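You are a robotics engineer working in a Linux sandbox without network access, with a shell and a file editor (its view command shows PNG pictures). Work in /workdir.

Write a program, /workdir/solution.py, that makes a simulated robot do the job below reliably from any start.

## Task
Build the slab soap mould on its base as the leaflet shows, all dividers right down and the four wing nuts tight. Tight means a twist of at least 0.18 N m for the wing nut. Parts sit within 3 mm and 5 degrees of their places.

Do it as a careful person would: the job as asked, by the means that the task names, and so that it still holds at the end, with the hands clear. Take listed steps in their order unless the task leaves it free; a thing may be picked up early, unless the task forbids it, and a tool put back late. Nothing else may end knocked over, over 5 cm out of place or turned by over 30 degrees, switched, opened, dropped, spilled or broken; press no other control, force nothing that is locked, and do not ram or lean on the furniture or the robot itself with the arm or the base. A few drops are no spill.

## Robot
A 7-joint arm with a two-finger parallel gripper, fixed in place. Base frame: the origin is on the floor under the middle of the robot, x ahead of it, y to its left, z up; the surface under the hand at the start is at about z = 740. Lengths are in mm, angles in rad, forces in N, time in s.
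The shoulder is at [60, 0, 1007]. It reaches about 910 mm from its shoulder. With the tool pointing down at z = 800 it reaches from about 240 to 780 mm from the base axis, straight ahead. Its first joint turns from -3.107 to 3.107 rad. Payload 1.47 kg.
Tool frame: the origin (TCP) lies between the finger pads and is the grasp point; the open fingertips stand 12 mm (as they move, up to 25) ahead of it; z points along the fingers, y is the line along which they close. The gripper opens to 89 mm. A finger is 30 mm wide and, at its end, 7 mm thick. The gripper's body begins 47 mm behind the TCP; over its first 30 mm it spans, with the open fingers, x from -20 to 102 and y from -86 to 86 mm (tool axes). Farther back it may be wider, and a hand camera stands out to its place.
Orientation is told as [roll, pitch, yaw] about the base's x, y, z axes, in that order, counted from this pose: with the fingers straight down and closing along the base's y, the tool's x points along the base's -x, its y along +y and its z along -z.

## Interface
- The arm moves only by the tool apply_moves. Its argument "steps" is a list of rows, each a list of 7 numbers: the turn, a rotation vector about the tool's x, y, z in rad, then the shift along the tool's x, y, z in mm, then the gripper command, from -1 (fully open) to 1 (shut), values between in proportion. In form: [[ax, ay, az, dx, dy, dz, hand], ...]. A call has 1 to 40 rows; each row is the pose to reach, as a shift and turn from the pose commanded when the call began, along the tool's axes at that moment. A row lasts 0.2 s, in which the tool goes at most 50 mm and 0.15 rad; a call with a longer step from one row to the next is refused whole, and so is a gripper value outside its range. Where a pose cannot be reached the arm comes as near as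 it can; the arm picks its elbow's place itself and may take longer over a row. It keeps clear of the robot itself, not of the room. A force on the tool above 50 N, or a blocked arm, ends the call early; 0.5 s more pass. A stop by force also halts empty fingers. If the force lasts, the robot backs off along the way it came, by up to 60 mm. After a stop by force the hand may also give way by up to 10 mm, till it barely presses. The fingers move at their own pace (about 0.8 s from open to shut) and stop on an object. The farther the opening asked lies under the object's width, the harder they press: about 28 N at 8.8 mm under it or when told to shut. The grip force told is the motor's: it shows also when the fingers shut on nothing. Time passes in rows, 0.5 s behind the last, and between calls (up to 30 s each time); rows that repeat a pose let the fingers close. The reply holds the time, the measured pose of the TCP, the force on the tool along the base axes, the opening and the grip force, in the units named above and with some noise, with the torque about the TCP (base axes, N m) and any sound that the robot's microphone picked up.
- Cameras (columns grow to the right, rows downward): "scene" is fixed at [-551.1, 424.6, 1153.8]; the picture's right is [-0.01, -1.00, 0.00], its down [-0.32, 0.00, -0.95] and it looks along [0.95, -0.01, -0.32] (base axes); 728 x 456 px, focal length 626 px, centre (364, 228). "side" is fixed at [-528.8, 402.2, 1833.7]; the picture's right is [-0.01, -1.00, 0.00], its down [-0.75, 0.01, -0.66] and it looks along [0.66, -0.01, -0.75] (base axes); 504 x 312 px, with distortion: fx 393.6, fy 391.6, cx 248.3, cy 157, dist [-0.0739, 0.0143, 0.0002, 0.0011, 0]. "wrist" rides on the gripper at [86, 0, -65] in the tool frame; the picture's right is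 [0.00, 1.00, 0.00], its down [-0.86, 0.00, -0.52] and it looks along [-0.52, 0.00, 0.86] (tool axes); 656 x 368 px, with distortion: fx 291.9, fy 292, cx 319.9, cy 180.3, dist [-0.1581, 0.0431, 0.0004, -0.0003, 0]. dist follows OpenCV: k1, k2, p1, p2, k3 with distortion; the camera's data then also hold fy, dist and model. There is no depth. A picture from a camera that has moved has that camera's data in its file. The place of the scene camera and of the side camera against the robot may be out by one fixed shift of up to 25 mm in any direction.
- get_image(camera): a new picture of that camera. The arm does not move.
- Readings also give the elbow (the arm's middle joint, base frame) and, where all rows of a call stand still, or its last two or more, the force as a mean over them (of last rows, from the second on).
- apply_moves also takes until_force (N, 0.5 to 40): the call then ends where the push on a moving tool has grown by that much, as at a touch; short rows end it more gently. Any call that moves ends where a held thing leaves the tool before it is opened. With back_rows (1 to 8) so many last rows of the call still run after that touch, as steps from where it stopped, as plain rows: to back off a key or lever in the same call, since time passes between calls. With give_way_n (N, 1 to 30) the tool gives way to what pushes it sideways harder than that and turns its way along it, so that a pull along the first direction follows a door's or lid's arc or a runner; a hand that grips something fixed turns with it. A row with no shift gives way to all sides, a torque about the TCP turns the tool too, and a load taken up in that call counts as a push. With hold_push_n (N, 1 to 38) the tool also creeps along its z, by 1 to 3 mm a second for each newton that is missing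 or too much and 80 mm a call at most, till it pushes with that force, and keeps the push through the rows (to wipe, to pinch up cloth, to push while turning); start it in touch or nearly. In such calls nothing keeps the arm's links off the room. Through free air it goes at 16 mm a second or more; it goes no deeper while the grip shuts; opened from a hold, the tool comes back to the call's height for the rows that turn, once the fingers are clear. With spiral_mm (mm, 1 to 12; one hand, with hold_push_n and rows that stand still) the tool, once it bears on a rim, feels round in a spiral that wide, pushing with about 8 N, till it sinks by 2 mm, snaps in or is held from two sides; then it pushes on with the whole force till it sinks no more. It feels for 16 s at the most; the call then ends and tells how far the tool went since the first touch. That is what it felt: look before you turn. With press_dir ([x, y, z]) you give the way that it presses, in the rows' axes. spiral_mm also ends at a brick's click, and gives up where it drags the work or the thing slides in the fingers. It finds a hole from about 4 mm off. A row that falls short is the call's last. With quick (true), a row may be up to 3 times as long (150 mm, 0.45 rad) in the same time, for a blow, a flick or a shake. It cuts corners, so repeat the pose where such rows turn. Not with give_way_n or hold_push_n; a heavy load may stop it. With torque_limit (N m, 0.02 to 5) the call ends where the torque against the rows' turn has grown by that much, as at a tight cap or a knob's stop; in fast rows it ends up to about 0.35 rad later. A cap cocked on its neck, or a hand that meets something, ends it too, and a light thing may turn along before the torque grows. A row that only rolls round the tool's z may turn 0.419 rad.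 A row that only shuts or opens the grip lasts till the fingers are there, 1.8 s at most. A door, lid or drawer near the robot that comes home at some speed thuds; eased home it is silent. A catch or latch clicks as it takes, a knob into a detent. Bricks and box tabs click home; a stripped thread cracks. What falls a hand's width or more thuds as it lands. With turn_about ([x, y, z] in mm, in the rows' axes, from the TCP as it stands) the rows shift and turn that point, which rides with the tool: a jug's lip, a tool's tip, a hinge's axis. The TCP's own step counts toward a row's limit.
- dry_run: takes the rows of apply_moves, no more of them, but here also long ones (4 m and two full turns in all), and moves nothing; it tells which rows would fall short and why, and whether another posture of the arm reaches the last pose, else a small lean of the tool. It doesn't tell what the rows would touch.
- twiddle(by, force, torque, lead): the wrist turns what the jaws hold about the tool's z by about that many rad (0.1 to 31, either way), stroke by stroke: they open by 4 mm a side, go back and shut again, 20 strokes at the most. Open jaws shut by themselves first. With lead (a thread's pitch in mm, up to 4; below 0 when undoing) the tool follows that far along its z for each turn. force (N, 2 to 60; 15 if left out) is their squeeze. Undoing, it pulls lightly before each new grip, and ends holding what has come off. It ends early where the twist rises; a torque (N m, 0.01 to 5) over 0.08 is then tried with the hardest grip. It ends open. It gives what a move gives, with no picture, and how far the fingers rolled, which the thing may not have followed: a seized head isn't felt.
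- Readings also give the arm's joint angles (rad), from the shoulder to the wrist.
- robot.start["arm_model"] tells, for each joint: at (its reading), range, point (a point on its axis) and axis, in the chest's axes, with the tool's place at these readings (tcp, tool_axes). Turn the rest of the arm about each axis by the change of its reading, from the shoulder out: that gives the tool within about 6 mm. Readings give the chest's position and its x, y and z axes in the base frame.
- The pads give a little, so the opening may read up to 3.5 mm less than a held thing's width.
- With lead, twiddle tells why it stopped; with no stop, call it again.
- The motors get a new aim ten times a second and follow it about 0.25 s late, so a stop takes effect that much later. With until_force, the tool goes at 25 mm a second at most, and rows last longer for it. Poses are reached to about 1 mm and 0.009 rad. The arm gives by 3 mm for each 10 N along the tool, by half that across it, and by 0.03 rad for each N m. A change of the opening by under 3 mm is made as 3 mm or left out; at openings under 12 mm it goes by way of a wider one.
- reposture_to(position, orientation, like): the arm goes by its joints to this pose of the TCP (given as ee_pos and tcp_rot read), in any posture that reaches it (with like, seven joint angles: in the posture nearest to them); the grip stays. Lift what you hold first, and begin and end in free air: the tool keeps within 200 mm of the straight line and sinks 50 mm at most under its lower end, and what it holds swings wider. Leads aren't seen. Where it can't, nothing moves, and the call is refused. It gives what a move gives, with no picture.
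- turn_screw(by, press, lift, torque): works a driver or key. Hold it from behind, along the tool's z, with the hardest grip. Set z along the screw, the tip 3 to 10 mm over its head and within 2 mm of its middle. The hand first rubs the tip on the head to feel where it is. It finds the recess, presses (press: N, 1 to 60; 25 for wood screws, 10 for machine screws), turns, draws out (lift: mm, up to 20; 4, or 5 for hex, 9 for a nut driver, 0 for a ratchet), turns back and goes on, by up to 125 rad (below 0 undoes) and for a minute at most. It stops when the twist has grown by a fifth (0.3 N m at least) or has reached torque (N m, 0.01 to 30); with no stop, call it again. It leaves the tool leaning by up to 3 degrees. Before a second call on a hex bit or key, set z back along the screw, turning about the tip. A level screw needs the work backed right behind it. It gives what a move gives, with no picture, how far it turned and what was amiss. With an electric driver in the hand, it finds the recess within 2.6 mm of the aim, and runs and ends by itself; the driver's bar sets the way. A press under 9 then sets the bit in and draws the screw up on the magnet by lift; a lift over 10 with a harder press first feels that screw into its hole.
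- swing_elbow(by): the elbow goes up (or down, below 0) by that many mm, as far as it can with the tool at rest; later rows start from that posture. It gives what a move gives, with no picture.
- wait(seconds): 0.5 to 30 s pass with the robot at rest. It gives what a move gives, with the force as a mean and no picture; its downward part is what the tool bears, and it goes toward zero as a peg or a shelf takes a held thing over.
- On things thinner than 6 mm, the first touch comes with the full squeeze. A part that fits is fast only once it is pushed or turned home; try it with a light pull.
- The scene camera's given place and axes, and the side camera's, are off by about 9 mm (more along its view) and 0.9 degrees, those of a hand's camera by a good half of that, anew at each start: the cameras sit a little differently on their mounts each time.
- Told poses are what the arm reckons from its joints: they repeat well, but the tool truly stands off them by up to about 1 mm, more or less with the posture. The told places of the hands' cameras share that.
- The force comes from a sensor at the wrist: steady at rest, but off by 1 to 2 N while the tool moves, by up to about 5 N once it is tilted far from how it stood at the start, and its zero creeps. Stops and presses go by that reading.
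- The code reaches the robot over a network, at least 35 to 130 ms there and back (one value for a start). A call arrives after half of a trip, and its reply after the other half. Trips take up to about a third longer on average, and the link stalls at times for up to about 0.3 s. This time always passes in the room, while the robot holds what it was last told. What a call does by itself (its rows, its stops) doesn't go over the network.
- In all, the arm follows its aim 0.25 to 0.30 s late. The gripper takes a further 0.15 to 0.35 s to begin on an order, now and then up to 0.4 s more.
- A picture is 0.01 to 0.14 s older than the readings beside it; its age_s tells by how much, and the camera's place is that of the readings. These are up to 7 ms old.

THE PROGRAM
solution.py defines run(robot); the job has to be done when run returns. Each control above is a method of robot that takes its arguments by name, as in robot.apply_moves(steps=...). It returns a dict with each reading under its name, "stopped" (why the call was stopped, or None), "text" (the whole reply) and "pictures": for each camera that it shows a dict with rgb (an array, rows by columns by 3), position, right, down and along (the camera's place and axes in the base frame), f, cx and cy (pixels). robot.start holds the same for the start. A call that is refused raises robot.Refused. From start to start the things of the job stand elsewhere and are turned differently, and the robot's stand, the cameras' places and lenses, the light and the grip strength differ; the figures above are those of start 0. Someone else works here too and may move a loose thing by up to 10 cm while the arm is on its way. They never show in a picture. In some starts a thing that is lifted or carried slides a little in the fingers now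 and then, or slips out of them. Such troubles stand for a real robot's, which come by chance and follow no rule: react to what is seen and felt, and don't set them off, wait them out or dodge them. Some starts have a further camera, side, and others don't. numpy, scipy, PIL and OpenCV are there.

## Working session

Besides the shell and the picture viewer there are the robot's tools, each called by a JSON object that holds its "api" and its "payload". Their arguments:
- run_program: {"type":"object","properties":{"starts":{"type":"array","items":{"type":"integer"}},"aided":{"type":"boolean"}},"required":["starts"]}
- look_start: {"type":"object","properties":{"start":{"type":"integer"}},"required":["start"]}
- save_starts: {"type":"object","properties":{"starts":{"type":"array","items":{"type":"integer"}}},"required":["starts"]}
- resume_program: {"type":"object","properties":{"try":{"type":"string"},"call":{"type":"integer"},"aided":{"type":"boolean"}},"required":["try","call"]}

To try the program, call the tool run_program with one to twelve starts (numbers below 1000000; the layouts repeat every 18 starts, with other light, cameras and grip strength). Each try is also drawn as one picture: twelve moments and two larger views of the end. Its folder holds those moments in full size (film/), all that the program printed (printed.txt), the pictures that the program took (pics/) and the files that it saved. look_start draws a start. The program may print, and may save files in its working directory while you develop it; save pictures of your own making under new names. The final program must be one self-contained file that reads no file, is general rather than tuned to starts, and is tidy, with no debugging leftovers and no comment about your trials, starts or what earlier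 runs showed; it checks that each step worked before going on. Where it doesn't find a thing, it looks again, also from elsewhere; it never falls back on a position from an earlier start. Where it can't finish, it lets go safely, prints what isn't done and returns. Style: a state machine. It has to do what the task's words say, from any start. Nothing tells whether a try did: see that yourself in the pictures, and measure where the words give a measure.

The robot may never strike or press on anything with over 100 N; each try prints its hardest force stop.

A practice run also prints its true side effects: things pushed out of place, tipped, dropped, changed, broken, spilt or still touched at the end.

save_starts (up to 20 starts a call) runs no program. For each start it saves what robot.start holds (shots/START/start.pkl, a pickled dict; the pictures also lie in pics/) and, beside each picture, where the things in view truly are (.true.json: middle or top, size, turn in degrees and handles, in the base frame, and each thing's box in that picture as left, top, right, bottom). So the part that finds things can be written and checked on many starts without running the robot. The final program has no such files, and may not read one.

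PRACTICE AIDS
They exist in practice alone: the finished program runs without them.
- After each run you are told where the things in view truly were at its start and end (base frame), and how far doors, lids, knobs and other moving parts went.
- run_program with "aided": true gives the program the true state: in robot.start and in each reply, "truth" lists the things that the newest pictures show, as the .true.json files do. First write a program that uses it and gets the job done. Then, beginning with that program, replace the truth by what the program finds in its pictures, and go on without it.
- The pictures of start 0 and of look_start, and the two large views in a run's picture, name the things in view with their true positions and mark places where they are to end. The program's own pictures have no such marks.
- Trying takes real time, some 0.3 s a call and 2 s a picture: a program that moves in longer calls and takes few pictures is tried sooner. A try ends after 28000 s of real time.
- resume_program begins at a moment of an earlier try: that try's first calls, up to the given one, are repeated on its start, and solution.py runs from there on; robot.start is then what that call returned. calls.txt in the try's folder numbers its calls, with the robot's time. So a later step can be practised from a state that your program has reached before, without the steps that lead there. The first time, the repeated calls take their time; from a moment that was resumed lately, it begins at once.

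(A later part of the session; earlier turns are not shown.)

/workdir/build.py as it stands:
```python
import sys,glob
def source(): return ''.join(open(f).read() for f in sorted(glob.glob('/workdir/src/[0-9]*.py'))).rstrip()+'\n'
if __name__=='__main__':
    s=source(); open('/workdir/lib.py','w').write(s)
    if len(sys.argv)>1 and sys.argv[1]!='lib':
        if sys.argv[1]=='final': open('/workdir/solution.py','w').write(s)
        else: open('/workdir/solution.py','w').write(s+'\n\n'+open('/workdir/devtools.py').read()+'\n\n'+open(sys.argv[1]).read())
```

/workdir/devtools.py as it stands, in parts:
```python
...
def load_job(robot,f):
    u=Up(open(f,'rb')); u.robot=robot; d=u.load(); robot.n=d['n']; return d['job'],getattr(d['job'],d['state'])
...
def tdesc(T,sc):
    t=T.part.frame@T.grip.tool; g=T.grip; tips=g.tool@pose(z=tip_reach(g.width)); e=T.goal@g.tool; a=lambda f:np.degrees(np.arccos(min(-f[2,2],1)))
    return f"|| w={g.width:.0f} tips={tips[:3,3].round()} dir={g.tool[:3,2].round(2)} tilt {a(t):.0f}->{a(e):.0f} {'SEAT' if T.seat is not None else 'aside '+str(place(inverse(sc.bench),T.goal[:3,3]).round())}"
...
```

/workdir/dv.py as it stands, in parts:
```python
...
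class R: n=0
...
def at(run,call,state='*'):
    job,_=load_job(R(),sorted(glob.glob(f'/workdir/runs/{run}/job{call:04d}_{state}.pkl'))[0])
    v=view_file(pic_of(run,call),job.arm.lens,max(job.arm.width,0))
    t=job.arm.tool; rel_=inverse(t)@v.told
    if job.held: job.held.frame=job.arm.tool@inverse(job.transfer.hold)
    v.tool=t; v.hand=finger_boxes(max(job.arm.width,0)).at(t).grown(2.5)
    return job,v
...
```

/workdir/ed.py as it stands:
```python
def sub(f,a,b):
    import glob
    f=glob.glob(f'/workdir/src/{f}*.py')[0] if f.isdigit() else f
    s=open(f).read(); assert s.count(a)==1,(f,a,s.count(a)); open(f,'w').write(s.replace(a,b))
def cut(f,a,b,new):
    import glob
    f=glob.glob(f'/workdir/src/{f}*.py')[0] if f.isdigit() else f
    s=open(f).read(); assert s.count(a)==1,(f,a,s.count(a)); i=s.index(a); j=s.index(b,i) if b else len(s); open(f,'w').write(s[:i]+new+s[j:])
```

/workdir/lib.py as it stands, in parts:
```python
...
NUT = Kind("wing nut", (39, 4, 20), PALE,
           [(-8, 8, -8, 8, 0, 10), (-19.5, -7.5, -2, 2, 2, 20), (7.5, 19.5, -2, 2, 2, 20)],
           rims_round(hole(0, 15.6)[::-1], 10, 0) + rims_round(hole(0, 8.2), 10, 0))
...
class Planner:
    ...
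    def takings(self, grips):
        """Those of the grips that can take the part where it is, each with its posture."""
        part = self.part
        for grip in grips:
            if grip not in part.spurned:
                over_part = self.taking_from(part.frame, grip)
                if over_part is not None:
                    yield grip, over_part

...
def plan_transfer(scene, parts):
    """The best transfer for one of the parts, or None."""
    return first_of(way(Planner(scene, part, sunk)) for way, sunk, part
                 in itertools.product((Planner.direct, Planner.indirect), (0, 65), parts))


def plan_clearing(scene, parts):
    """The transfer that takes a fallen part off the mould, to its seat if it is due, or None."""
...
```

```bash
cd /workdir && cat src/40_camera.py; cat devtools.py; cat x_a.py x_g.py x_h.py x_r.py; cat sm.py lg.sh
```

```text
# ---------------------------------------------------------------- pictures

class Lens:
    """What is learnt about a camera: how it truly sits, and its white balance."""

    def __init__(self):
        self.mount = np.eye(4)
        self.gain = np.ones(3, np.float32)


class View:
    """A picture with its camera; for the wrist camera also the hand that is in it."""

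    def __init__(self, picture, lens, tool=None, opening=WIDEST):
        self.rgb, self.lens, self.tool = picture["rgb"], lens, tool
        axes = np.array([picture["right"], picture["down"], picture["along"]]).T
        self.told = nudge(np.r_[picture["position"], spin_of(axes)])
        self.focal = np.array([picture["f"], picture.get("fy", picture["f"])])
        self.centre = np.array([picture["cx"], picture["cy"]]) - 0.5
        self.dist = np.array(picture.get("dist", np.zeros(5)), float)
        self.size = np.array(self.rgb.shape[1::-1])
        self.jitter = np.eye(4)
        self.hand = NOTHING if tool is None else finger_boxes(opening).at(tool).grown(2.5)

    @property
    def frame(self):
        return self.told @ self.lens.mount @ self.jitter

    @property
    def eye(self):
        return self.frame[:3, 3]

    @property
    def light(self):
        """The picture in linear light."""
        return (self.rgb.astype(np.float32) / 160) ** 2 * self.lens.gain

    @property
    def shades(self):
        return self.rgb.astype(np.float32) / 160 * np.sqrt(self.lens.gain)

    def tinted(self, tint):
        return self.light @ np.float32(tint)

    def likeness(self, material):
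        """For each pixel, from 0 to 1, how near its hue is to that of the material."""
        logs = np.log(cv2.GaussianBlur(self.light, (0, 0), 0.6) + 0.002)
        misses = logs[..., ::2] - logs[..., 1:2] - material.hue
        return np.exp(-(misses ** 2).sum(-1) / 0.25 ** 2)

    def project(self, points):
        """Pixels of the points; far outside the picture for those beyond the lens's field."""
        local = place(inverse(self.frame), points)
        x, y = np.moveaxis(local[..., :2] / np.maximum(local[..., 2:], 1e-3), -1, 0)
        r = x * x + y * y
        k1, k2, p1, p2, k3 = self.dist
        bend = 1 + r * (k1 + r * (k2 + r * k3))
        out = np.stack([x * bend + 2 * p1 * x * y + p2 * (r + 2 * x * x),
                        y * bend + 2 * p2 * x * y + p1 * (r + 2 * y * y)], -1)
        return np.where(r[..., None] < 3, out * self.focal + self.centre, -1e3)

    def rays(self, pixels):
        """The ways from the eye through the pixels."""
        camera = np.vstack([np.c_[np.diag(self.focal), self.centre], UP])
        flat = cv2.undistortPoints(np.reshape(pixels, (-1, 1, 2)), camera, self.dist)[:, 0]
        return np.c_[flat, np.ones(len(flat))] @ self.frame[:3, :3].T

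    def shows(self, pixels, border=3):
        return ((pixels > border) & (pixels < self.size - 1 - border)).all(-1)

    def cover(self, boxes):
        """Mask of the pixels that the boxes cover."""
        mask = np.zeros(self.rgb.shape[:2], np.uint8)
        signs = np.array([s for s in itertools.product((-1, 0, 1), repeat=3) if any(s)])
        for frame, half, skin in zip(boxes.frames, boxes.halves, boxes.skins):
            pixels = self.project(place(frame, signs * (half + skin)))
            pixels = pixels[pixels[:, 0] != -1e3]
            if len(pixels) > 2:
                cv2.fillConvexPoly(mask, cv2.convexHull(np.int32(np.round(pixels))), 1)
        return mask > 0

    def at(self, image, points, hidden=None):
        """Values of an image of this view at a grid of points; NaN where it shows none."""
        blind = self.cover(self.hand) if hidden is None else self.cover(self.hand) | hidden
        image = image.astype(np.float32)
        image[blind] = np.nan
        pixels = self.project(points).astype(np.float32)
        return cv2.remap(image, pixels, None, cv2.INTER_LINEAR,
                         borderMode=cv2.BORDER_CONSTANT, borderValue=(np.nan,) * 4)


class Edges:
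    """The rims of a part in one view, and the picture's slopes across them.

    by_part and by_camera tell how the rims move in the picture with small changes of the
    pivot, a pose that carries the part, and of the camera's pose.
    """

    STEP = 0.25

    def __init__(self, part, view, others, reach, pivot):
        points, ways, inward = self._marks(part, view)
        pixels, along, across, pull = self._lay_out(view, points, ways, inward)
        clear = view.shows(pixels, reach + 2)
        clear &= ~Boxes.joined([others.grown(1.2), part.solid.grown(-0.3), view.hand]).hide(
            view.eye, points)
        self.count = int(clear.sum())
        points, pixels, along, across, pull = (
            a[clear] for a in (points, pixels, along, across, pull))
        self.offsets = np.arange(-reach, reach + 0.01, self.STEP)
        self.slopes = np.zeros((0, len(self.offsets)))
        if self.count:
            offsets = np.arange(-reach - 2, reach + 2.01, self.STEP)
            lines = pixels[:, None] + offsets[:, None] * across[:, None]
            self.slopes = self._strengths(part, view, [lines + k * along[:, None]
                                                       for k in (-0.8, 0, 0.8)])
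        local = pull @ pivot[:3, :3]
        self.by_part = np.c_[local, np.cross(place(inverse(pivot), points), local)]
        local = pull @ view.frame[:3, :3]
        self.by_camera = -np.c_[local, np.cross(place(inverse(view.frame), points), local)]

    def _marks(self, part, view):
        """Points on the rims, with the rims' ways and the ways into their faces.

        Where the wall under a rim shows and cannot be told from the top, its foot stands in.
        """
        kind, frame = part.kind, part.frame
        points, inward = place(frame, kind.points), kind.inward @ frame[:3, :3].T
        ways = np.cross(inward, frame[:3, 2])
        wall = -(self._lay_out(view, points, ways, inward)[3] @ frame[:3, 2]) * kind.drops
        at_foot = (wall < -0.4) & ((wall > -6) | kind.sheer | part.is_held)
        return points - np.outer(kind.drops * at_foot, frame[:3, 2]), ways, inward

    @staticmethod
    def _lay_out(view, points, ways, inward):
        """The points' pixels, the rims' ways there, and the pixels across them for each mm."""
        pixels = view.project(points)
        moves = np.stack([view.project(points + 0.05 * axis) - pixels for axis in np.eye(3)], -1)
        along = unit(np.einsum("nij,nj->ni", moves, ways))
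        across = np.c_[-along[:, 1], along[:, 0]]
        pull = np.einsum("ni,nij->nj", across, moves) / 0.05
        sign = np.sign((pull * inward).sum(1))[:, None]
        return pixels, along, across * sign, pull * sign

    def _slopes(self, image, lines):
        profile = np.mean([cv2.remap(image, np.float32(pixels), None, cv2.INTER_CUBIC)
                           for pixels in lines], 0)
        return ndimage.gaussian_filter1d(profile, 2.6, 1, order=1)[:, 8:-8] / self.STEP

    def _strengths(self, part, view, lines):
        return self._slopes(view.tinted(part.kind.material.tint), lines)

    def support(self, changes):
        """How well the picture bears out each of some small changes of the part's pose."""
        index = np.round((changes @ self.by_part.T - self.offsets[0]) / self.STEP).astype(int)
        inside = (index >= 0) & (index < len(self.offsets))
        strength = np.tanh(self.slopes / 0.12)
        return (strength[np.arange(self.count), index * inside] * inside).sum(1)

    def found(self, near):
        """Offsets in pixels of the strongest edges near the rims, and which are real."""
        slopes, rows = self.slopes, np.arange(self.count)
        peaks = (slopes[:, 1:-1] >= slopes[:, :-2]) & (slopes[:, 1:-1] > slopes[:, 2:])
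        worth = peaks * slopes[:, 1:-1] * np.exp(-0.5 * (self.offsets[1:-1] / near) ** 2)
        best = worth.argmax(1) + 1
        a, b, c = (slopes[rows, best + k] for k in (-1, 0, 1))
        fine = np.clip((a - c) / (2 * np.minimum(a - 2 * b + c, -1e-9)), -1, 1)
        return self.offsets[best] + fine * self.STEP, (b > 0.02) & (worth.max(1) > 0)


def robust_solve(design, wanted, spread, so_far, tolerance):
    """Least squares that lets outliers go, with a prior of the given spread on the total."""
    change = np.zeros(len(spread))
    for k in range(8):
        scale = tolerance * max(1, 3 - k)
        weights = 1 / (1 + ((wanted - design @ change) / scale) ** 2) ** 2 / tolerance ** 2
        normal = design.T @ (design * weights[:, None]) + np.diag(spread ** -2.0)
        change = np.linalg.solve(normal, design.T @ (weights * wanted) - so_far / spread ** 2)
    return change


def on_table(shift, turn):
    """Spread of a pose for a part that rests on something level."""
    return np.array([shift, shift, 1e-3, 1e-6, 1e-6, turn])


def fit(parts, views, others, spread, marks=Edges):
    """Moves the parts, as one, onto their edges in the views, by up to about twice the spread.

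    Returns the share of their rims that the pictures bear out.
    """
    first = parts[0]
    length = first.kind.size[0] / 2
    reaches = spread * [1, 1, 1, length, length, length]
    nearest = min(np.linalg.norm(view.eye - first.frame[:3, 3]) for view in views)
    scale = views[0].focal[0] / max(nearest - first.kind.size[2], 70)

    def all_edges(reach):
        return [marks(part, view, Boxes.joined([others, solids(parts, part)]), reach, first.frame)
                for part in parts for view in views]

    axes = [np.zeros(1)] * 6
    for k in np.argsort(-reaches)[:3]:
        steps = min(math.ceil(2 * reaches[k] * scale), 10)
        axes[k] = np.linspace(-2, 2, 2 * steps + 1) * spread[k]
    changes = np.array(list(itertools.product(*axes)))
    edges = all_edges(min(math.ceil(3.5 * reaches.max() * scale) + 2, 40))
    support = sum(e.support(changes) for e in edges)
    total = changes[np.argmax(support - 0.5 * ((changes / spread) ** 2).sum(1))]
    carry_along(parts, first.frame @ nudge(total))
    for near in (3.0, 2.0, 1.2, 1.2):
        edges = all_edges(5)
        offsets, real = map(np.concatenate, zip(*(e.found(near) for e in edges)))
        design = np.concatenate([e.by_part for e in edges])[real]
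        change = robust_solve(design, offsets[real], spread, total, near / 3)
        carry_along(parts, first.frame @ nudge(change))
        total = total + change
    return (abs(offsets[real] - design @ change) < 0.8).sum() / max(len(offsets), 25)


def calibrate(parts, views, nears):
    """Fits the parts and the way the wrist camera truly sits on the hand, all at once."""
    lens = views[0].lens
    spread = np.r_[[8, 8, 12, 0.015, 0.015, 0.015],
                   np.tile([20, 20, 0.4, 1e-6, 1e-6, 0.1], len(parts)),
                   np.tile([0.2, 0.2, 0.2, 4e-4, 4e-4, 4e-4], len(views))]
    total = np.zeros(len(spread))
    for near in nears:
        rows, wanted = [], []
        for (i, part), (j, view) in itertools.product(enumerate(parts), enumerate(views)):
            edges = Edges(part, view, solids(parts, part), math.ceil(2 * near) + 1, part.frame)
            offsets, real = edges.found(near)
            block = np.zeros((edges.count, len(spread) // 6, 6))
            block[:, 0] = block[:, 1 + len(parts) + j] = edges.by_camera
            block[:, 1 + i] = edges.by_part
            rows.append(block.reshape(-1, len(spread))[real])
            wanted.append(offsets[real])
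        design, wanted = np.concatenate(rows), np.concatenate(wanted)
        change = robust_solve(design, wanted, spread, total, near / 3)
        total += change
        steps = [nudge(six) for six in change.reshape(-1, 6)]
        lens.mount = lens.mount @ steps[0]
        for part, step in zip(parts, steps[1:]):
            part.frame = part.frame @ step
        for view, step in zip(views, steps[1 + len(parts):]):
            view.jitter = view.jitter @ step
    return float(np.median(abs(wanted - design @ change)))


# ================= dev only
import pickle, time, os, json, sys
np.set_printoptions(precision=2, suppress=True, linewidth=190)
KINDS={'mould base':BASE,'side board':SIDE,'end board':END,'long divider':LONG,'cross divider':CROSS,'clamp bar':BAR,'wing nut':NUT}
def parts_of(T):
    return [Part(KINDS[t['name']],pose(*t['centre'][:2],t['foot_top_z'][0],np.radians(t['yaw']+90*(t['name']=='clamp bar')))) for t in T if t['name'] in KINDS]
class Spy:
    def __init__(s,robot,verbose=True):
        s.r=robot; s.start=robot.start; s.Refused=robot.Refused; s.n=0; s.verbose=verbose; s.last=robot.start; s.t0=time.time()
    def __getattr__(s,name):
        f=getattr(s.r,name)
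        def call(**k):
            s.n+=1; t=time.time()
            try: r=f(**k)
            except s.Refused as e:
                print(f'#{s.n} {name} REFUSED {e}',np.round(k.get('position',0)),np.round(k.get('like',0),2),'from',s.last['joint angles']); raise
            if 'truth' in r: s.truth=r['truth']
            if name not in('get_image','dry_run'): s.last=r
            if s.verbose and name not in('get_image','wait','dry_run'):
                o={a:b for a,b in k.items() if a not in('steps','position','orientation','like')}
                x=[l for l in r['text'].split('\n') if not any(l.startswith(a) for a in ('time_s','ee_pos','tcp_rot','ft_force','torque','grip_','joint angles','elbow','chest','mean force'))]
                print(f"#{s.n} {name[:6]} n={len(k.get('steps',[]))} {o or ''} t={r['time_s']:.0f} ({time.time()-t:.1f}) p={r['ee_pos']} r={r['tcp_rot']} F={r['ft_force']} M={r['torque']} w={r['grip_width']} {r['grip_force']} q={np.round(r['joint angles'],2)}",' '.join(x)[:300])
            return r
        return call
def fmt(f): return f'({f[0,3]:.2f},{f[1,3]:.2f},{f[2,3]:.2f} | {1000*spin_of(f).round(4)})'

def rel(a,b):
    d=inverse(a)@b; return f'[{d[0,3]:.2f} {d[1,3]:.2f} {d[2,3]:.2f} | '+' '.join(f'{1000*v:.0f}' for v in spin_of(d))+']'
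_fit=fit; LOUD=[False]
def fit(parts,views,others,spread,*a):
    f=parts[0].frame; r=_fit(parts,views,others,spread,*a)
    if LOUD[0] and (LOUD[0]==2 or not (spread is PLAY_SPREAD)): print(f'   fit {parts[0].kind.name}x{len(parts)} {r:.2f} {rel(f,parts[0].frame)}')
    return r
_ov=Patch.overlap
def ov(s,n):
    r=_ov(s,n)
    if LOUD[0]: print(f'   nut {"ULT"[[r is rest_of(n) for r in RESTS].index(True)]} {place(n.frame,[0,0,10])[:2]} {np.degrees(heading(n.frame)):.0f} {r:.2f}')
    return r
Patch.overlap=ov
class Pk(pickle.Pickler):
    def persistent_id(s,o):
        if isinstance(o,Kind): return o.name
        if isinstance(o,Spy): return 'robot'
class Up(pickle.Unpickler):
    def persistent_load(s,i): return s.robot if i=='robot' else {k.name:k for k in KINDS.values()}[i]
    def find_class(s,m,n): return globals()[n] if n in globals() and not m.startswith('numpy') else super().find_class(m,n)
def save_job(job,state):
    d={'job':job,'state':state.__name__,'n':job.robot.n}
    import sys,types
    m=sys.modules.setdefault(Job.__module__,types.ModuleType(Job.__module__))
    for k,v in globals().items():
        if isinstance(v,type) and v.__module__==Job.__module__: setattr(m,k,v)
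    Pk(open(f'job{job.robot.n:04d}_{state.__name__}.pkl','wb')).dump(d)
def load_job(robot,f):
    u=Up(open(f,'rb')); u.robot=robot; d=u.load(); robot.n=d['n']; return d['job'],getattr(d['job'],d['state'])
def nuts(robot): 
    T=robot.r.get_image(camera='scene').get('truth',[]) ; robot.n+=1
    return [(t['centre'],t['yaw'],t['tilt']) for t in T if t['name']=='wing nut']
def keep(v,name): pickle.dump(v.__dict__|{'lens':None,'hand':None},open(name+'.pkl','wb')); cv2.imwrite(name+'.png',v.rgb[...,::-1])

def pdesc(p,robot):
    c=p.middle; ts=[t for t in getattr(robot,'truth',[]) if t['name']==p.kind.name]; tilt=np.degrees(np.arccos(min(p.frame[2,2],1)))
    out=f'{p.kind.name} {c.round()} yaw {np.degrees(heading(p.frame)):.0f} tilt {tilt:.0f}'
    if ts:
        t=min(ts,key=lambda t:np.linalg.norm(t['centre']-c)); out+=f" | err {((t['centre']-c)@p.frame[:3,:3]).round(1)} tilt {t['tilt']}"
    return out
def tdesc(T,sc):
    t=T.part.frame@T.grip.tool; g=T.grip; tips=g.tool@pose(z=tip_reach(g.width)); e=T.goal@g.tool; a=lambda f:np.degrees(np.arccos(min(-f[2,2],1)))
    return f"|| w={g.width:.0f} tips={tips[:3,3].round()} dir={g.tool[:3,2].round(2)} tilt {a(t):.0f}->{a(e):.0f} {'SEAT' if T.seat is not None else 'aside '+str(place(inverse(sc.bench),T.goal[:3,3]).round())}"
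def drive(job,state,until=None,save=('choose','align','recover','carry')):
    robot=job.robot
    while state:
        T=job.transfer
        print('==',robot.n,state.__name__,T.part.kind.name if T else '',f"t={robot.last['time_s']:.0f} real={time.time()-robot.t0:.0f}",flush=True)
        if state.__name__=='recover': print('TRUTH',[(t['name'],t['centre'],t['yaw'],t['tilt']) for t in robot.r.get_image(camera='scene').get('truth',[])]); robot.n+=1
        if state.__name__ in save: save_job(job,state)
        if until and until(job,state): break
        LOUD[0]=state.__name__ not in('orient','survey'); robot.verbose=robot.loud=='all' or state.__name__ in robot.loud
        name=state.__name__; held=job.held
        if name=='align': f0=job.arm.tool@inverse(T.hold)
        state=job.step(state)
        if name=='choose' and job.transfer and state and (job.transfer.part.is_astray or job.transfer.seat is None): print('   PLAN',pdesc(job.transfer.part,robot),tdesc(job.transfer,job.scene))
        if name=='sight_fallen': print('   SEEN',pdesc(T.part,robot))
        if name=='survey': print('   FOUND',[pdesc(p,robot) for p in job.scene.loose if p.is_astray],{k.name[:4]:sum(p.kind is k for p in job.scene.loose)-len(job.scene.free_seats(k)) for k in SEATS})
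        if name=='align' and held and held.is_astray: print('   REFIT',pdesc(held,robot))
        if name=='align' and held:
            c=place(f0,[0,0,held.kind.size[2]/2]); ts=[t for t in getattr(robot,'truth',[]) if t['name']==held.kind.name]
            if ts:
                t=min(ts,key=lambda t:np.linalg.norm(t['centre']-c)); tilt=np.degrees(np.arccos(min(f0[2,2],1)))
                d=(t['centre']-c)@f0[:3,:3]
                print('   HELD',held.kind.name,'true-model',d.round(1),'tilt',t['tilt'],round(tilt,1),'SLID' if np.linalg.norm(d)>2.6 or abs(t['tilt']-tilt)>1.4 else '')
    return state
Spy.loud=()

import contextlib,traceback
@contextlib.contextmanager
def logged():
    with open('log.txt','w',buffering=1) as f, contextlib.redirect_stdout(f):
        try: yield
        except Exception: traceback.print_exc(file=f)

def forced_drop(job,rng,dist=None):
    """carries along the planned route and opens the fingers on the way"""
    arm,T=job.arm,job.transfer; got=[]
    real=arm.travel; arm.travel=got.append
    job.go_to(T.over_goal,0); del arm.travel
    Q=[arm.joints]
    for a,b in zip([arm.joints]+got[0],got[0]):
        n=int(abs(b-a)@[25,25,25,20,10,10,8])+1; Q+=list(np.linspace(a,b,n+1)[1:])
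    P=list(links(np.array(Q))[:,7])[1:]
    k=min(int(rng.uniform(0,1)**1.3*min(len(P),30)) if dist is None else int(dist*len(P)),len(P)-1,36)
    P=P[:k+3]; w=arm.width
    rows=[[*map(float,spin_of(inverse(arm.aim)@f)),*map(float,(inverse(arm.aim)@f)[:3,3]),1.0 if i<k else 1-2*(w+5)/WIDEST] for i,f in enumerate(P+P[-1:])]
    arm.read(job.robot.apply_moves(steps=rows)); arm.aim=arm.tool; arm.opening=w+5
    print('DROP',job.held.kind.name,'row',k,'of',len(Q),'at',(arm.tool@inverse(T.hold))[:3,3].round(),'from',T.origin[:3,3].round())
    arm.rest(1.5)
def truth_now(robot):
    robot.n+=1; return robot.r.get_image(camera='scene').get('truth',[])
def run(robot):
    with logged():
        robot=Spy(robot,False); robot.loud='all'; job=Job(robot)
        drive(job,job.orient,lambda j,s:j.setbacks>=6)
def run(robot):
    with logged():
        robot=Spy(robot,False); robot.loud='all'; job=Job(robot)
        state=drive(job,job.orient,lambda j,s:s.__name__=='choose')
        rng=np.random.default_rng(int(abs(job.scene.base.frame[0,3])*1000))
        todo={(SIDE,END)[rng.integers(2)]:rng.integers(1,3),LONG:rng.integers(1,3),CROSS:rng.integers(1,5),BAR:rng.integers(1,3)}
        def stop(j,s):
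            if s.__name__=='choose' and j.scene.due() is NUT: return True
            return s.__name__=='carry' and j.transfer.seat is not None and todo.get(j.held.kind)==len(j.scene.free_seats(j.held.kind))
        while True:
            state=drive(job,state,stop,save=('choose','align','recover','grasp','drag','set_down','survey'))
            if not state or state.__name__=='choose': break
            del todo[job.held.kind]; forced_drop(job,rng); job.arm.set_opening(0); job.setbacks+=1; state=job.recover
        print('END',state and state.__name__)
def run(robot):
    with logged():
        robot=Spy(robot,True); arm=Arm(robot); arm.opening=0
        G={1.682:[[ 1.86,1.02,0.35,1.48,-1.12,2.18,1.15],[ 1.94,1.03,0.35,1.55,-0.98,2.17,1.29]],
           1.274:[[ 1.39,-0.08,0.03,2.41,1.31,0.04,0.08],[ 1.53,-0.18,0.,2.43,1.61,-0.47,-1.25]],
           1.063:[[ 0.88,0.45,0.,1.64,0.,1.05,-1.54]]}
        print(arm.joints)
        arm.travel(list(np.array(G[min(G,key=lambda k:abs(k-arm.joints[0]))])))
def resumed(robot):
    import glob
    run=open('/workdir/resume.txt').read().split()
    t=robot.start['time_s']; best=None
    for r in run:
        calls={int(l.split()[0]):float(l.split()[1]) for l in open(f'/workdir/runs/{r}/calls.txt') if l[0].isdigit()}
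        for f in glob.glob(f'/workdir/runs/{r}/job*.pkl'):
            d=abs(calls.get(int(os.path.basename(f)[3:7]),1e9)-t)
            if best is None or d<best[0]: best=(d,f)
    print('resume',best)
    return load_job(robot,best[1])
"""summary of runs: python3 sm.py 024"""
import sys,re,glob
for f in sorted(glob.glob(f'/workdir/runs/{sys.argv[1]}*/log.txt')):
    L=open(f).read().split('\n'); S=[l for l in L if l.startswith('==')]
    ex=[]
    for l in L:
        if l.startswith('== '): cur=' '.join(l.split()[1:5])
        if l.startswith(('Setback','Not done','The mould is','Traceback')) or 'Error' in l or 'REFUSED' in l: ex.append(f'[{cur}] '+l[:110])
        elif 'SLID' in l and 'nut' not in l and not re.search(r'\d\d\d?\.\d* .*-3\d\.',l): ex.append(f'[{cur}] '+l.strip().split('true-model')[1])
        elif 'left the tool' in l and l.startswith('#'): pass
        elif re.search('heard|sound|thud|crack|left the tool|above 50|blocked|falls? short',l): ex.append(f'[{cur}] '+re.sub(r".*\]","",l)[:110])
    tr=[]
    for l in L:
        if l.startswith('== '): on=l.split()[2]=='enter'; tr+=[0] if on else []
        elif l.startswith('#') and on and 'until_force' not in l and ' n=1 ' not in l: tr[-1]+=1
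    n=lambda k:sum(l.split()[2]==k for l in S)
    print(f.split('/')[-2],S[-1][3:] if S else '',{k:n(k) for k in('survey','slide','set_down','align','tighten')},'trials',tr); [print('    ',e) for e in ex[:int(sys.argv[2]) if len(sys.argv)>2 else 10]]
#!/bin/bash
# lg.sh RUN FROM TO
awk -v a=$2 -v b=$3 '/^(==|#)/{n=($1=="==")?$2:substr($1,2)} n+0>=a&&n+0<=b' runs/$1/log.txt | grep -v "^#.*repost" | sed -e 's/joints allow a turn about the tool.s z of: \[[^]]*\]//' -e 's/ q=\[[^]]*\]//' -e 's/the force on the tool changed by as much as was asked.*/TOUCH/' -e 's/ ([0-9.]*) p=/ p=/' -e 's/apply_ //' -e "s/'until_force'/uf/" | cut -c1-${4:-200}
```

```bash
cd /workdir && python3 e_.py && cat > e_.py <<'EOF'
from ed import *
sub('75','''            if grip not in part.spurned:
''','''            if not any(np.allclose(grip.tool, other.tool) for other in part.spurned):
''')
EOF
python3 e_.py && python3 build.py lib && ls runs/049_start64/*.pkl | tail -30; grep -n "^==\|Setback\|PLAN\|FOUND\|nut [ULT]" runs/049_start64/log.txt | tail -60 | cut -c1-220; cat dv.py
```

```text
runs/049_start64/job0748_align.pkl
runs/049_start64/job0811_choose.pkl
runs/049_start64/job0816_choose.pkl
runs/049_start64/job0825_carry.pkl
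runs/049_start64/job0839_choose.pkl
runs/049_start64/job0849_carry.pkl
runs/049_start64/job0854_align.pkl
runs/049_start64/job0917_choose.pkl
runs/049_start64/job0922_choose.pkl
runs/049_start64/job0935_carry.pkl
runs/049_start64/job0949_choose.pkl
runs/049_start64/job0960_carry.pkl
runs/049_start64/job0973_choose.pkl
runs/049_start64/job0983_carry.pkl
runs/049_start64/job0996_choose.pkl
runs/049_start64/job1006_carry.pkl
runs/049_start64/job1021_choose.pkl
runs/049_start64/job1031_carry.pkl
runs/049_start64/job1033_recover.pkl
runs/049_start64/job1086_choose.pkl
runs/049_start64/job1093_choose.pkl
runs/049_start64/job1112_recover.pkl
runs/049_start64/job1163_choose.pkl
runs/049_start64/job1164_recover.pkl
runs/049_start64/job1213_choose.pkl
runs/049_start64/job1214_recover.pkl
runs/049_start64/job1263_choose.pkl
runs/049_start64/job1264_recover.pkl
runs/049_start64/job1316_choose.pkl
runs/049_start64/job1317_recover.pkl
1101:   nut L [ 467.5  -161.26] -32 0.83
1102:== 996 choose wing nut t=1738 real=1376
1103:   PLAN wing nut [ 468. -161.  748.] yaw -32 tilt 90 | err [ 0.8 -1.   0.4] tilt 90 || w=39 tips=[ 0. -3. 11.] dir=[ 0.   -0.98 -0.17] tilt 10->58 aside [-120.  180.    6.]
1104:== 996 approach wing nut t=1738 real=1378
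1108:   nut L [ 467.5  -161.26] -32 0.59
1109:== 1001 grasp wing nut t=1748 real=1382
1115:== 1006 carry wing nut t=1756 real=1384
1120:== 1010 set_down wing nut t=1761 real=1386
1125:== 1014 sight wing nut t=1769 real=1388
1126:== 1014 sight_nut wing nut t=1769 real=1388
1132:   nut U [ 466.39 -160.67] -82 0.81
1133:== 1021 choose wing nut t=1778 real=1392
1134:== 1021 approach wing nut t=1778 real=1392
1139:   nut U [ 466.39 -160.67] -82 0.64
1140:== 1027 grasp wing nut t=1786 real=1394
1145:== 1031 carry wing nut t=1792 real=1396
1147:Setback in carry: the arm was stopped on its way (the held thing left the tool; the commanded pose is now the measured one)
1148:== 1032 recover wing nut t=1794 real=1397
1152:== 1036 survey wing nut t=1802 real=1399
1175:   FOUND [] {'side': 0, 'end ': 0, 'long': 0, 'cros': 0, 'clam': 0, 'wing': 0}
1176:== 1086 choose wing nut t=1870 real=1443
1177:== 1086 choose  t=1870 real=1446
1178:   PLAN wing nut [530. -34. 747.] yaw 115 tilt 122 | err [-2.6  0.3  0.1] tilt 90 || w=0 tips=[-40.   5.   2.] dir=[ 0.   -0.85  0.52] tilt 0->0 aside [-257.   67.   12.]
1179:== 1086 sight wing nut t=1870 real=1457
1180:== 1086 sight_nut wing nut t=1870 real=1457
1186:   nut T [530.22 -34.38] 115 0.78
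1187:== 1093 choose wing nut t=1920 real=1476
1188:   PLAN wing nut [530. -34. 747.] yaw 115 tilt 122 | err [-1.8  0.2 -0.1] tilt 90 || w=0 tips=[-40.   5.   2.] dir=[ 0.   -0.85  0.52] tilt 0->0 aside [-257.   67.   12.]
1189:== 1093 approach wing nut t=1920 real=1487
1194:   nut T [530.22 -34.38] 115 0.42
1195:== 1099 drag wing nut t=1941 real=1492
1202:== 1105 sight wing nut t=1962 real=1502
1203:== 1105 sight_nut wing nut t=1962 real=1502
1208:   nut L [341.21 -45.72] 55 0.21
1209:Setback in sight_nut: the wing nut is not where it was
1210:== 1111 recover wing nut t=1969 real=1505
1214:== 1115 survey wing nut t=1978 real=1507
1233:   FOUND [] {'side': 0, 'end ': 0, 'long': 0, 'cros': 0, 'clam': 0, 'wing': -1}
1234:== 1163 choose wing nut t=2038 real=1549
1235:Setback in choose: no wing nut is to be seen
1236:   PLAN wing nut [361. -20. 747.] yaw 115 tilt 122 | err [-27.1  35.2  55.2] tilt 90 || w=0 tips=[-40.   5.   2.] dir=[ 0.   -0.85  0.52] tilt 0->0 aside [-257.   67.   12.]
1237:== 1163 recover wing nut t=2038 real=1549
1240:== 1166 survey wing nut t=2063 real=1553
1258:   FOUND [] {'side': 0, 'end ': 0, 'long': 0, 'cros': 0, 'clam': 0, 'wing': -1}
1259:== 1213 choose wing nut t=2122 real=1588
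1260:Setback in choose: no wing nut is to be seen
1261:   PLAN wing nut [361. -20. 747.] yaw 115 tilt 122 | err [-27.1  35.2  55.2] tilt 90 || w=0 tips=[-40.   5.   2.] dir=[ 0.   -0.85  0.52] tilt 0->0 aside [-257.   67.   12.]
1262:== 1213 recover wing nut t=2122 real=1588
1265:== 1216 survey wing nut t=2141 real=1592
1283:   FOUND [] {'side': 0, 'end ': 0, 'long': 0, 'cros': 0, 'clam': 0, 'wing': -1}
1284:== 1263 choose wing nut t=2199 real=1629
1285:Setback in choose: no wing nut is to be seen
1286:   PLAN wing nut [361. -20. 747.] yaw 115 tilt 122 | err [-27.1  35.2  55.2] tilt 90 || w=0 tips=[-40.   5.   2.] dir=[ 0.   -0.85  0.52] tilt 0->0 aside [-257.   67.   12.]
1287:== 1263 recover wing nut t=2199 real=1629
1290:== 1266 survey wing nut t=2222 real=1633
1311:   FOUND [] {'side': 0, 'end ': 0, 'long': 0, 'cros': 0, 'clam': 0, 'wing': -1}
1312:== 1316 choose wing nut t=2289 real=1676
1313:Setback in choose: no wing nut is to be seen
1314:   PLAN wing nut [361. -20. 747.] yaw 115 tilt 122 | err [-27.1  35.2  55.2] tilt 90 || w=0 tips=[-40.   5.   2.] dir=[ 0.   -0.85  0.52] tilt 0->0 aside [-257.   67.   12.]
1315:== 1316 recover wing nut t=2289 real=1676
import sys,json,glob,os,re
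exec(open('/workdir/lib.py').read()); exec(open('/workdir/devtools.py').read())
class R: n=0
def pic_of(run,call):
    """first wrist picture taken after the call"""
    calls=[int(l.split()[0]) for l in open(f'/workdir/runs/{run}/calls.txt') if 'get_image' in l]
    pics=sorted(f for f in glob.glob(f'/workdir/runs/{run}/pics/*.png') if not os.path.basename(f).startswith('000')); pics.sort(key=lambda f:int(os.path.basename(f).split('_')[0]))
    assert len(calls)==len(pics),(len(calls),len(pics))
    return next(p for c,p in zip(calls,pics) if c>call and 'wrist' in p)
def view_file(f,lens,opening=WIDEST):
    j=json.load(open(f[:-4]+'.json')); j['rgb']=cv2.imread(f)[...,::-1].copy(); v=View(j,lens); return View(j,lens,v.told@inverse(CAMERA_IN_TOOL),opening)
def at(run,call,state='*'):
    job,_=load_job(R(),sorted(glob.glob(f'/workdir/runs/{run}/job{call:04d}_{state}.pkl'))[0])
    v=view_file(pic_of(run,call),job.arm.lens,max(job.arm.width,0))
    t=job.arm.tool; rel_=inverse(t)@v.told
    if job.held: job.held.frame=job.arm.tool@inverse(job.transfer.hold)
    v.tool=t; v.hand=finger_boxes(max(job.arm.width,0)).at(t).grown(2.5)
    return job,v
def overlay(v,parts,k=2,box=None,gain=1):
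    im=cv2.resize(np.ascontiguousarray(v.rgb[...,::-1]),None,fx=k,fy=k,interpolation=cv2.INTER_CUBIC); im=np.uint8(np.clip(im*float(gain),0,255))
    for p in parts:
        P=place(p.frame,p.kind.points); ok=~Boxes.joined([solids(parts,p),v.hand]).hide(v.eye,P)
        for x,y in v.project(P)[ok]: cv2.circle(im,(int(((x+.5)*k-.5)*16),int(((y+.5)*k-.5)*16)),14,(0,0,255),-1,cv2.LINE_AA,4)
    if box: im=im[box[1]*k:box[3]*k,box[0]*k:box[2]*k]
    return im
def show(ims,cols=2):
    ims=list(ims)
    while len(ims)%cols: ims.append(ims[0]*0)
    cv2.imwrite('/workdir/v/m.jpg',np.vstack([np.hstack(ims[i:i+cols]) for i in range(0,len(ims),cols)]),[cv2.IMWRITE_JPEG_QUALITY,92])
def survey_views(run,a,b,lens):
    calls=[int(l.split()[0]) for l in open(f'/workdir/runs/{run}/calls.txt') if 'get_image' in l]
    pics=sorted((f for f in glob.glob(f'/workdir/runs/{run}/pics/*.png') if not os.path.basename(f).startswith('000')),key=lambda f:int(os.path.basename(f).split('_')[0]))
    return [view_file(p,lens) for c,p in zip(calls,pics) if a<c<=b and 'wrist' in p]
def wire_overlay(v,parts,k=2,others=NOTHING):
    im=cv2.resize(np.ascontiguousarray(v.rgb[...,::-1]),None,fx=k,fy=k,interpolation=cv2.INTER_CUBIC)
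    for p,c in zip(parts,[(0,0,255),(255,0,255),(0,255,255),(255,255,0),(0,140,255)]*9):
        w=WIRES[p.kind]; P=place(p.frame,w.points); ok=w.facing(p.frame,v.eye)&~Boxes.joined([others,solids(parts,p),v.hand]).hide(v.eye,P)
        for x,y in v.project(P)[ok]: cv2.circle(im,(int(((x+.5)*k-.5)*16),int(((y+.5)*k-.5)*16)),18,c,-1,cv2.LINE_AA,4)
    return im
def centre(p): return place(p.frame,[0,0,p.kind.size[2]/2])
def desc(p,T=()):
    c=centre(p); ts=[t for t in T if t['name']==p.kind.name]; tilt=np.degrees(np.arccos(min(p.frame[2,2],1)))
    out=f'{p.kind.name} {c.round()} yaw {np.degrees(heading(p.frame)):.0f} tilt {tilt:.0f}'
    if ts:
        t=min(ts,key=lambda t:np.linalg.norm(t['centre']-c)); e=np.linalg.norm(t['centre']-c); dt=min(abs(t['tilt']-tilt),abs(180-t['tilt']-tilt))
        out+=f' | err {e:.1f} dt {dt:.0f}'+(' OK' if e<4 and dt<5 else '')
    return out
```

```bash
cd /workdir && cat > q64.py <<'EOF'
from dv import *
job,v=at('049_start64',1086)
job2,_=load_job(R(),'runs/049_start64/job1093_choose.pkl')
sc=job2.scene; nut=[p for p in sc.loose if p.kind is NUT]
t=time.time(); T=plan_clearing(sc,nut) or plan_transfer(sc,nut); print(time.time()-t, T and tdesc(T,sc))
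im=cv2.resize(v.rgb[...,::-1].copy(),None,fx=2,fy=2)
cv2.imwrite('v/m.jpg',im)
EOF
python3 q64.py; cat x_f.py
```

```text
3.302069664001465 || w=26 tips=[ 9.  4. 11.] dir=[ 0.16 -0.82  0.55] tilt 10->10 aside [-147.  173.   12.]
exec(open('/workdir/x_r.py').read())
def run(robot):
    with logged():
        robot=Spy(robot,False); robot.loud=()
        job,state=resumed(robot); arm=job.arm; sc=job.scene
        T=[t for t in truth_now(robot) if t['name']=='wing nut']
        g=GRIPS[NUT][0]
        for k,t in enumerate(T):
            seat=min(SEATS[NUT],key=lambda s:np.linalg.norm((sc.base.frame@s)[:2,3]-t['centre'][:2])); f=sc.base.frame@seat
            cands=[pose(*f[:3,3],np.radians(t['yaw'])+fl)@g.tool for fl in (0,math.pi)]
            js=[(best_posture(lifted(c,60),hand_boxes(30),sc.obstacles(),1),c) for c in cands]
            j,c=min([a for a in js if a[0] is not None],key=lambda a:abs(a[0][0][6]))
            job.go_to(j[0],30); arm.glide(c,step=5,until_force=5); arm.rest(1); m0=arm.torque[2]; arm.set_opening(0)
            def go(sign,n,step):
                out=[]
                for i in range(n):
                    arm.follow([arm.aim@pose(yaw=sign*step)]*3); m=arm.torque[2]-m0
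                    y=min((u for u in truth_now(robot) if u['name']=='wing nut'),key=lambda u:np.linalg.norm(np.subtract(u['centre'],t['centre'])))['yaw']
                    out.append(f'{m:.2f}/{y-t["yaw"]:.0f}/{arm.width:.1f}'+('!' if 'heard' in robot.last['text'] else ''))
                print('nut',t['centre'],sign,' '.join(out))
            if k==0: go(1,30,0.03)
            if k==1: go(-1,26,0.05); go(1,40,0.05)
            if k==2: break
            arm.set_opening(30); arm.rise(65)
```

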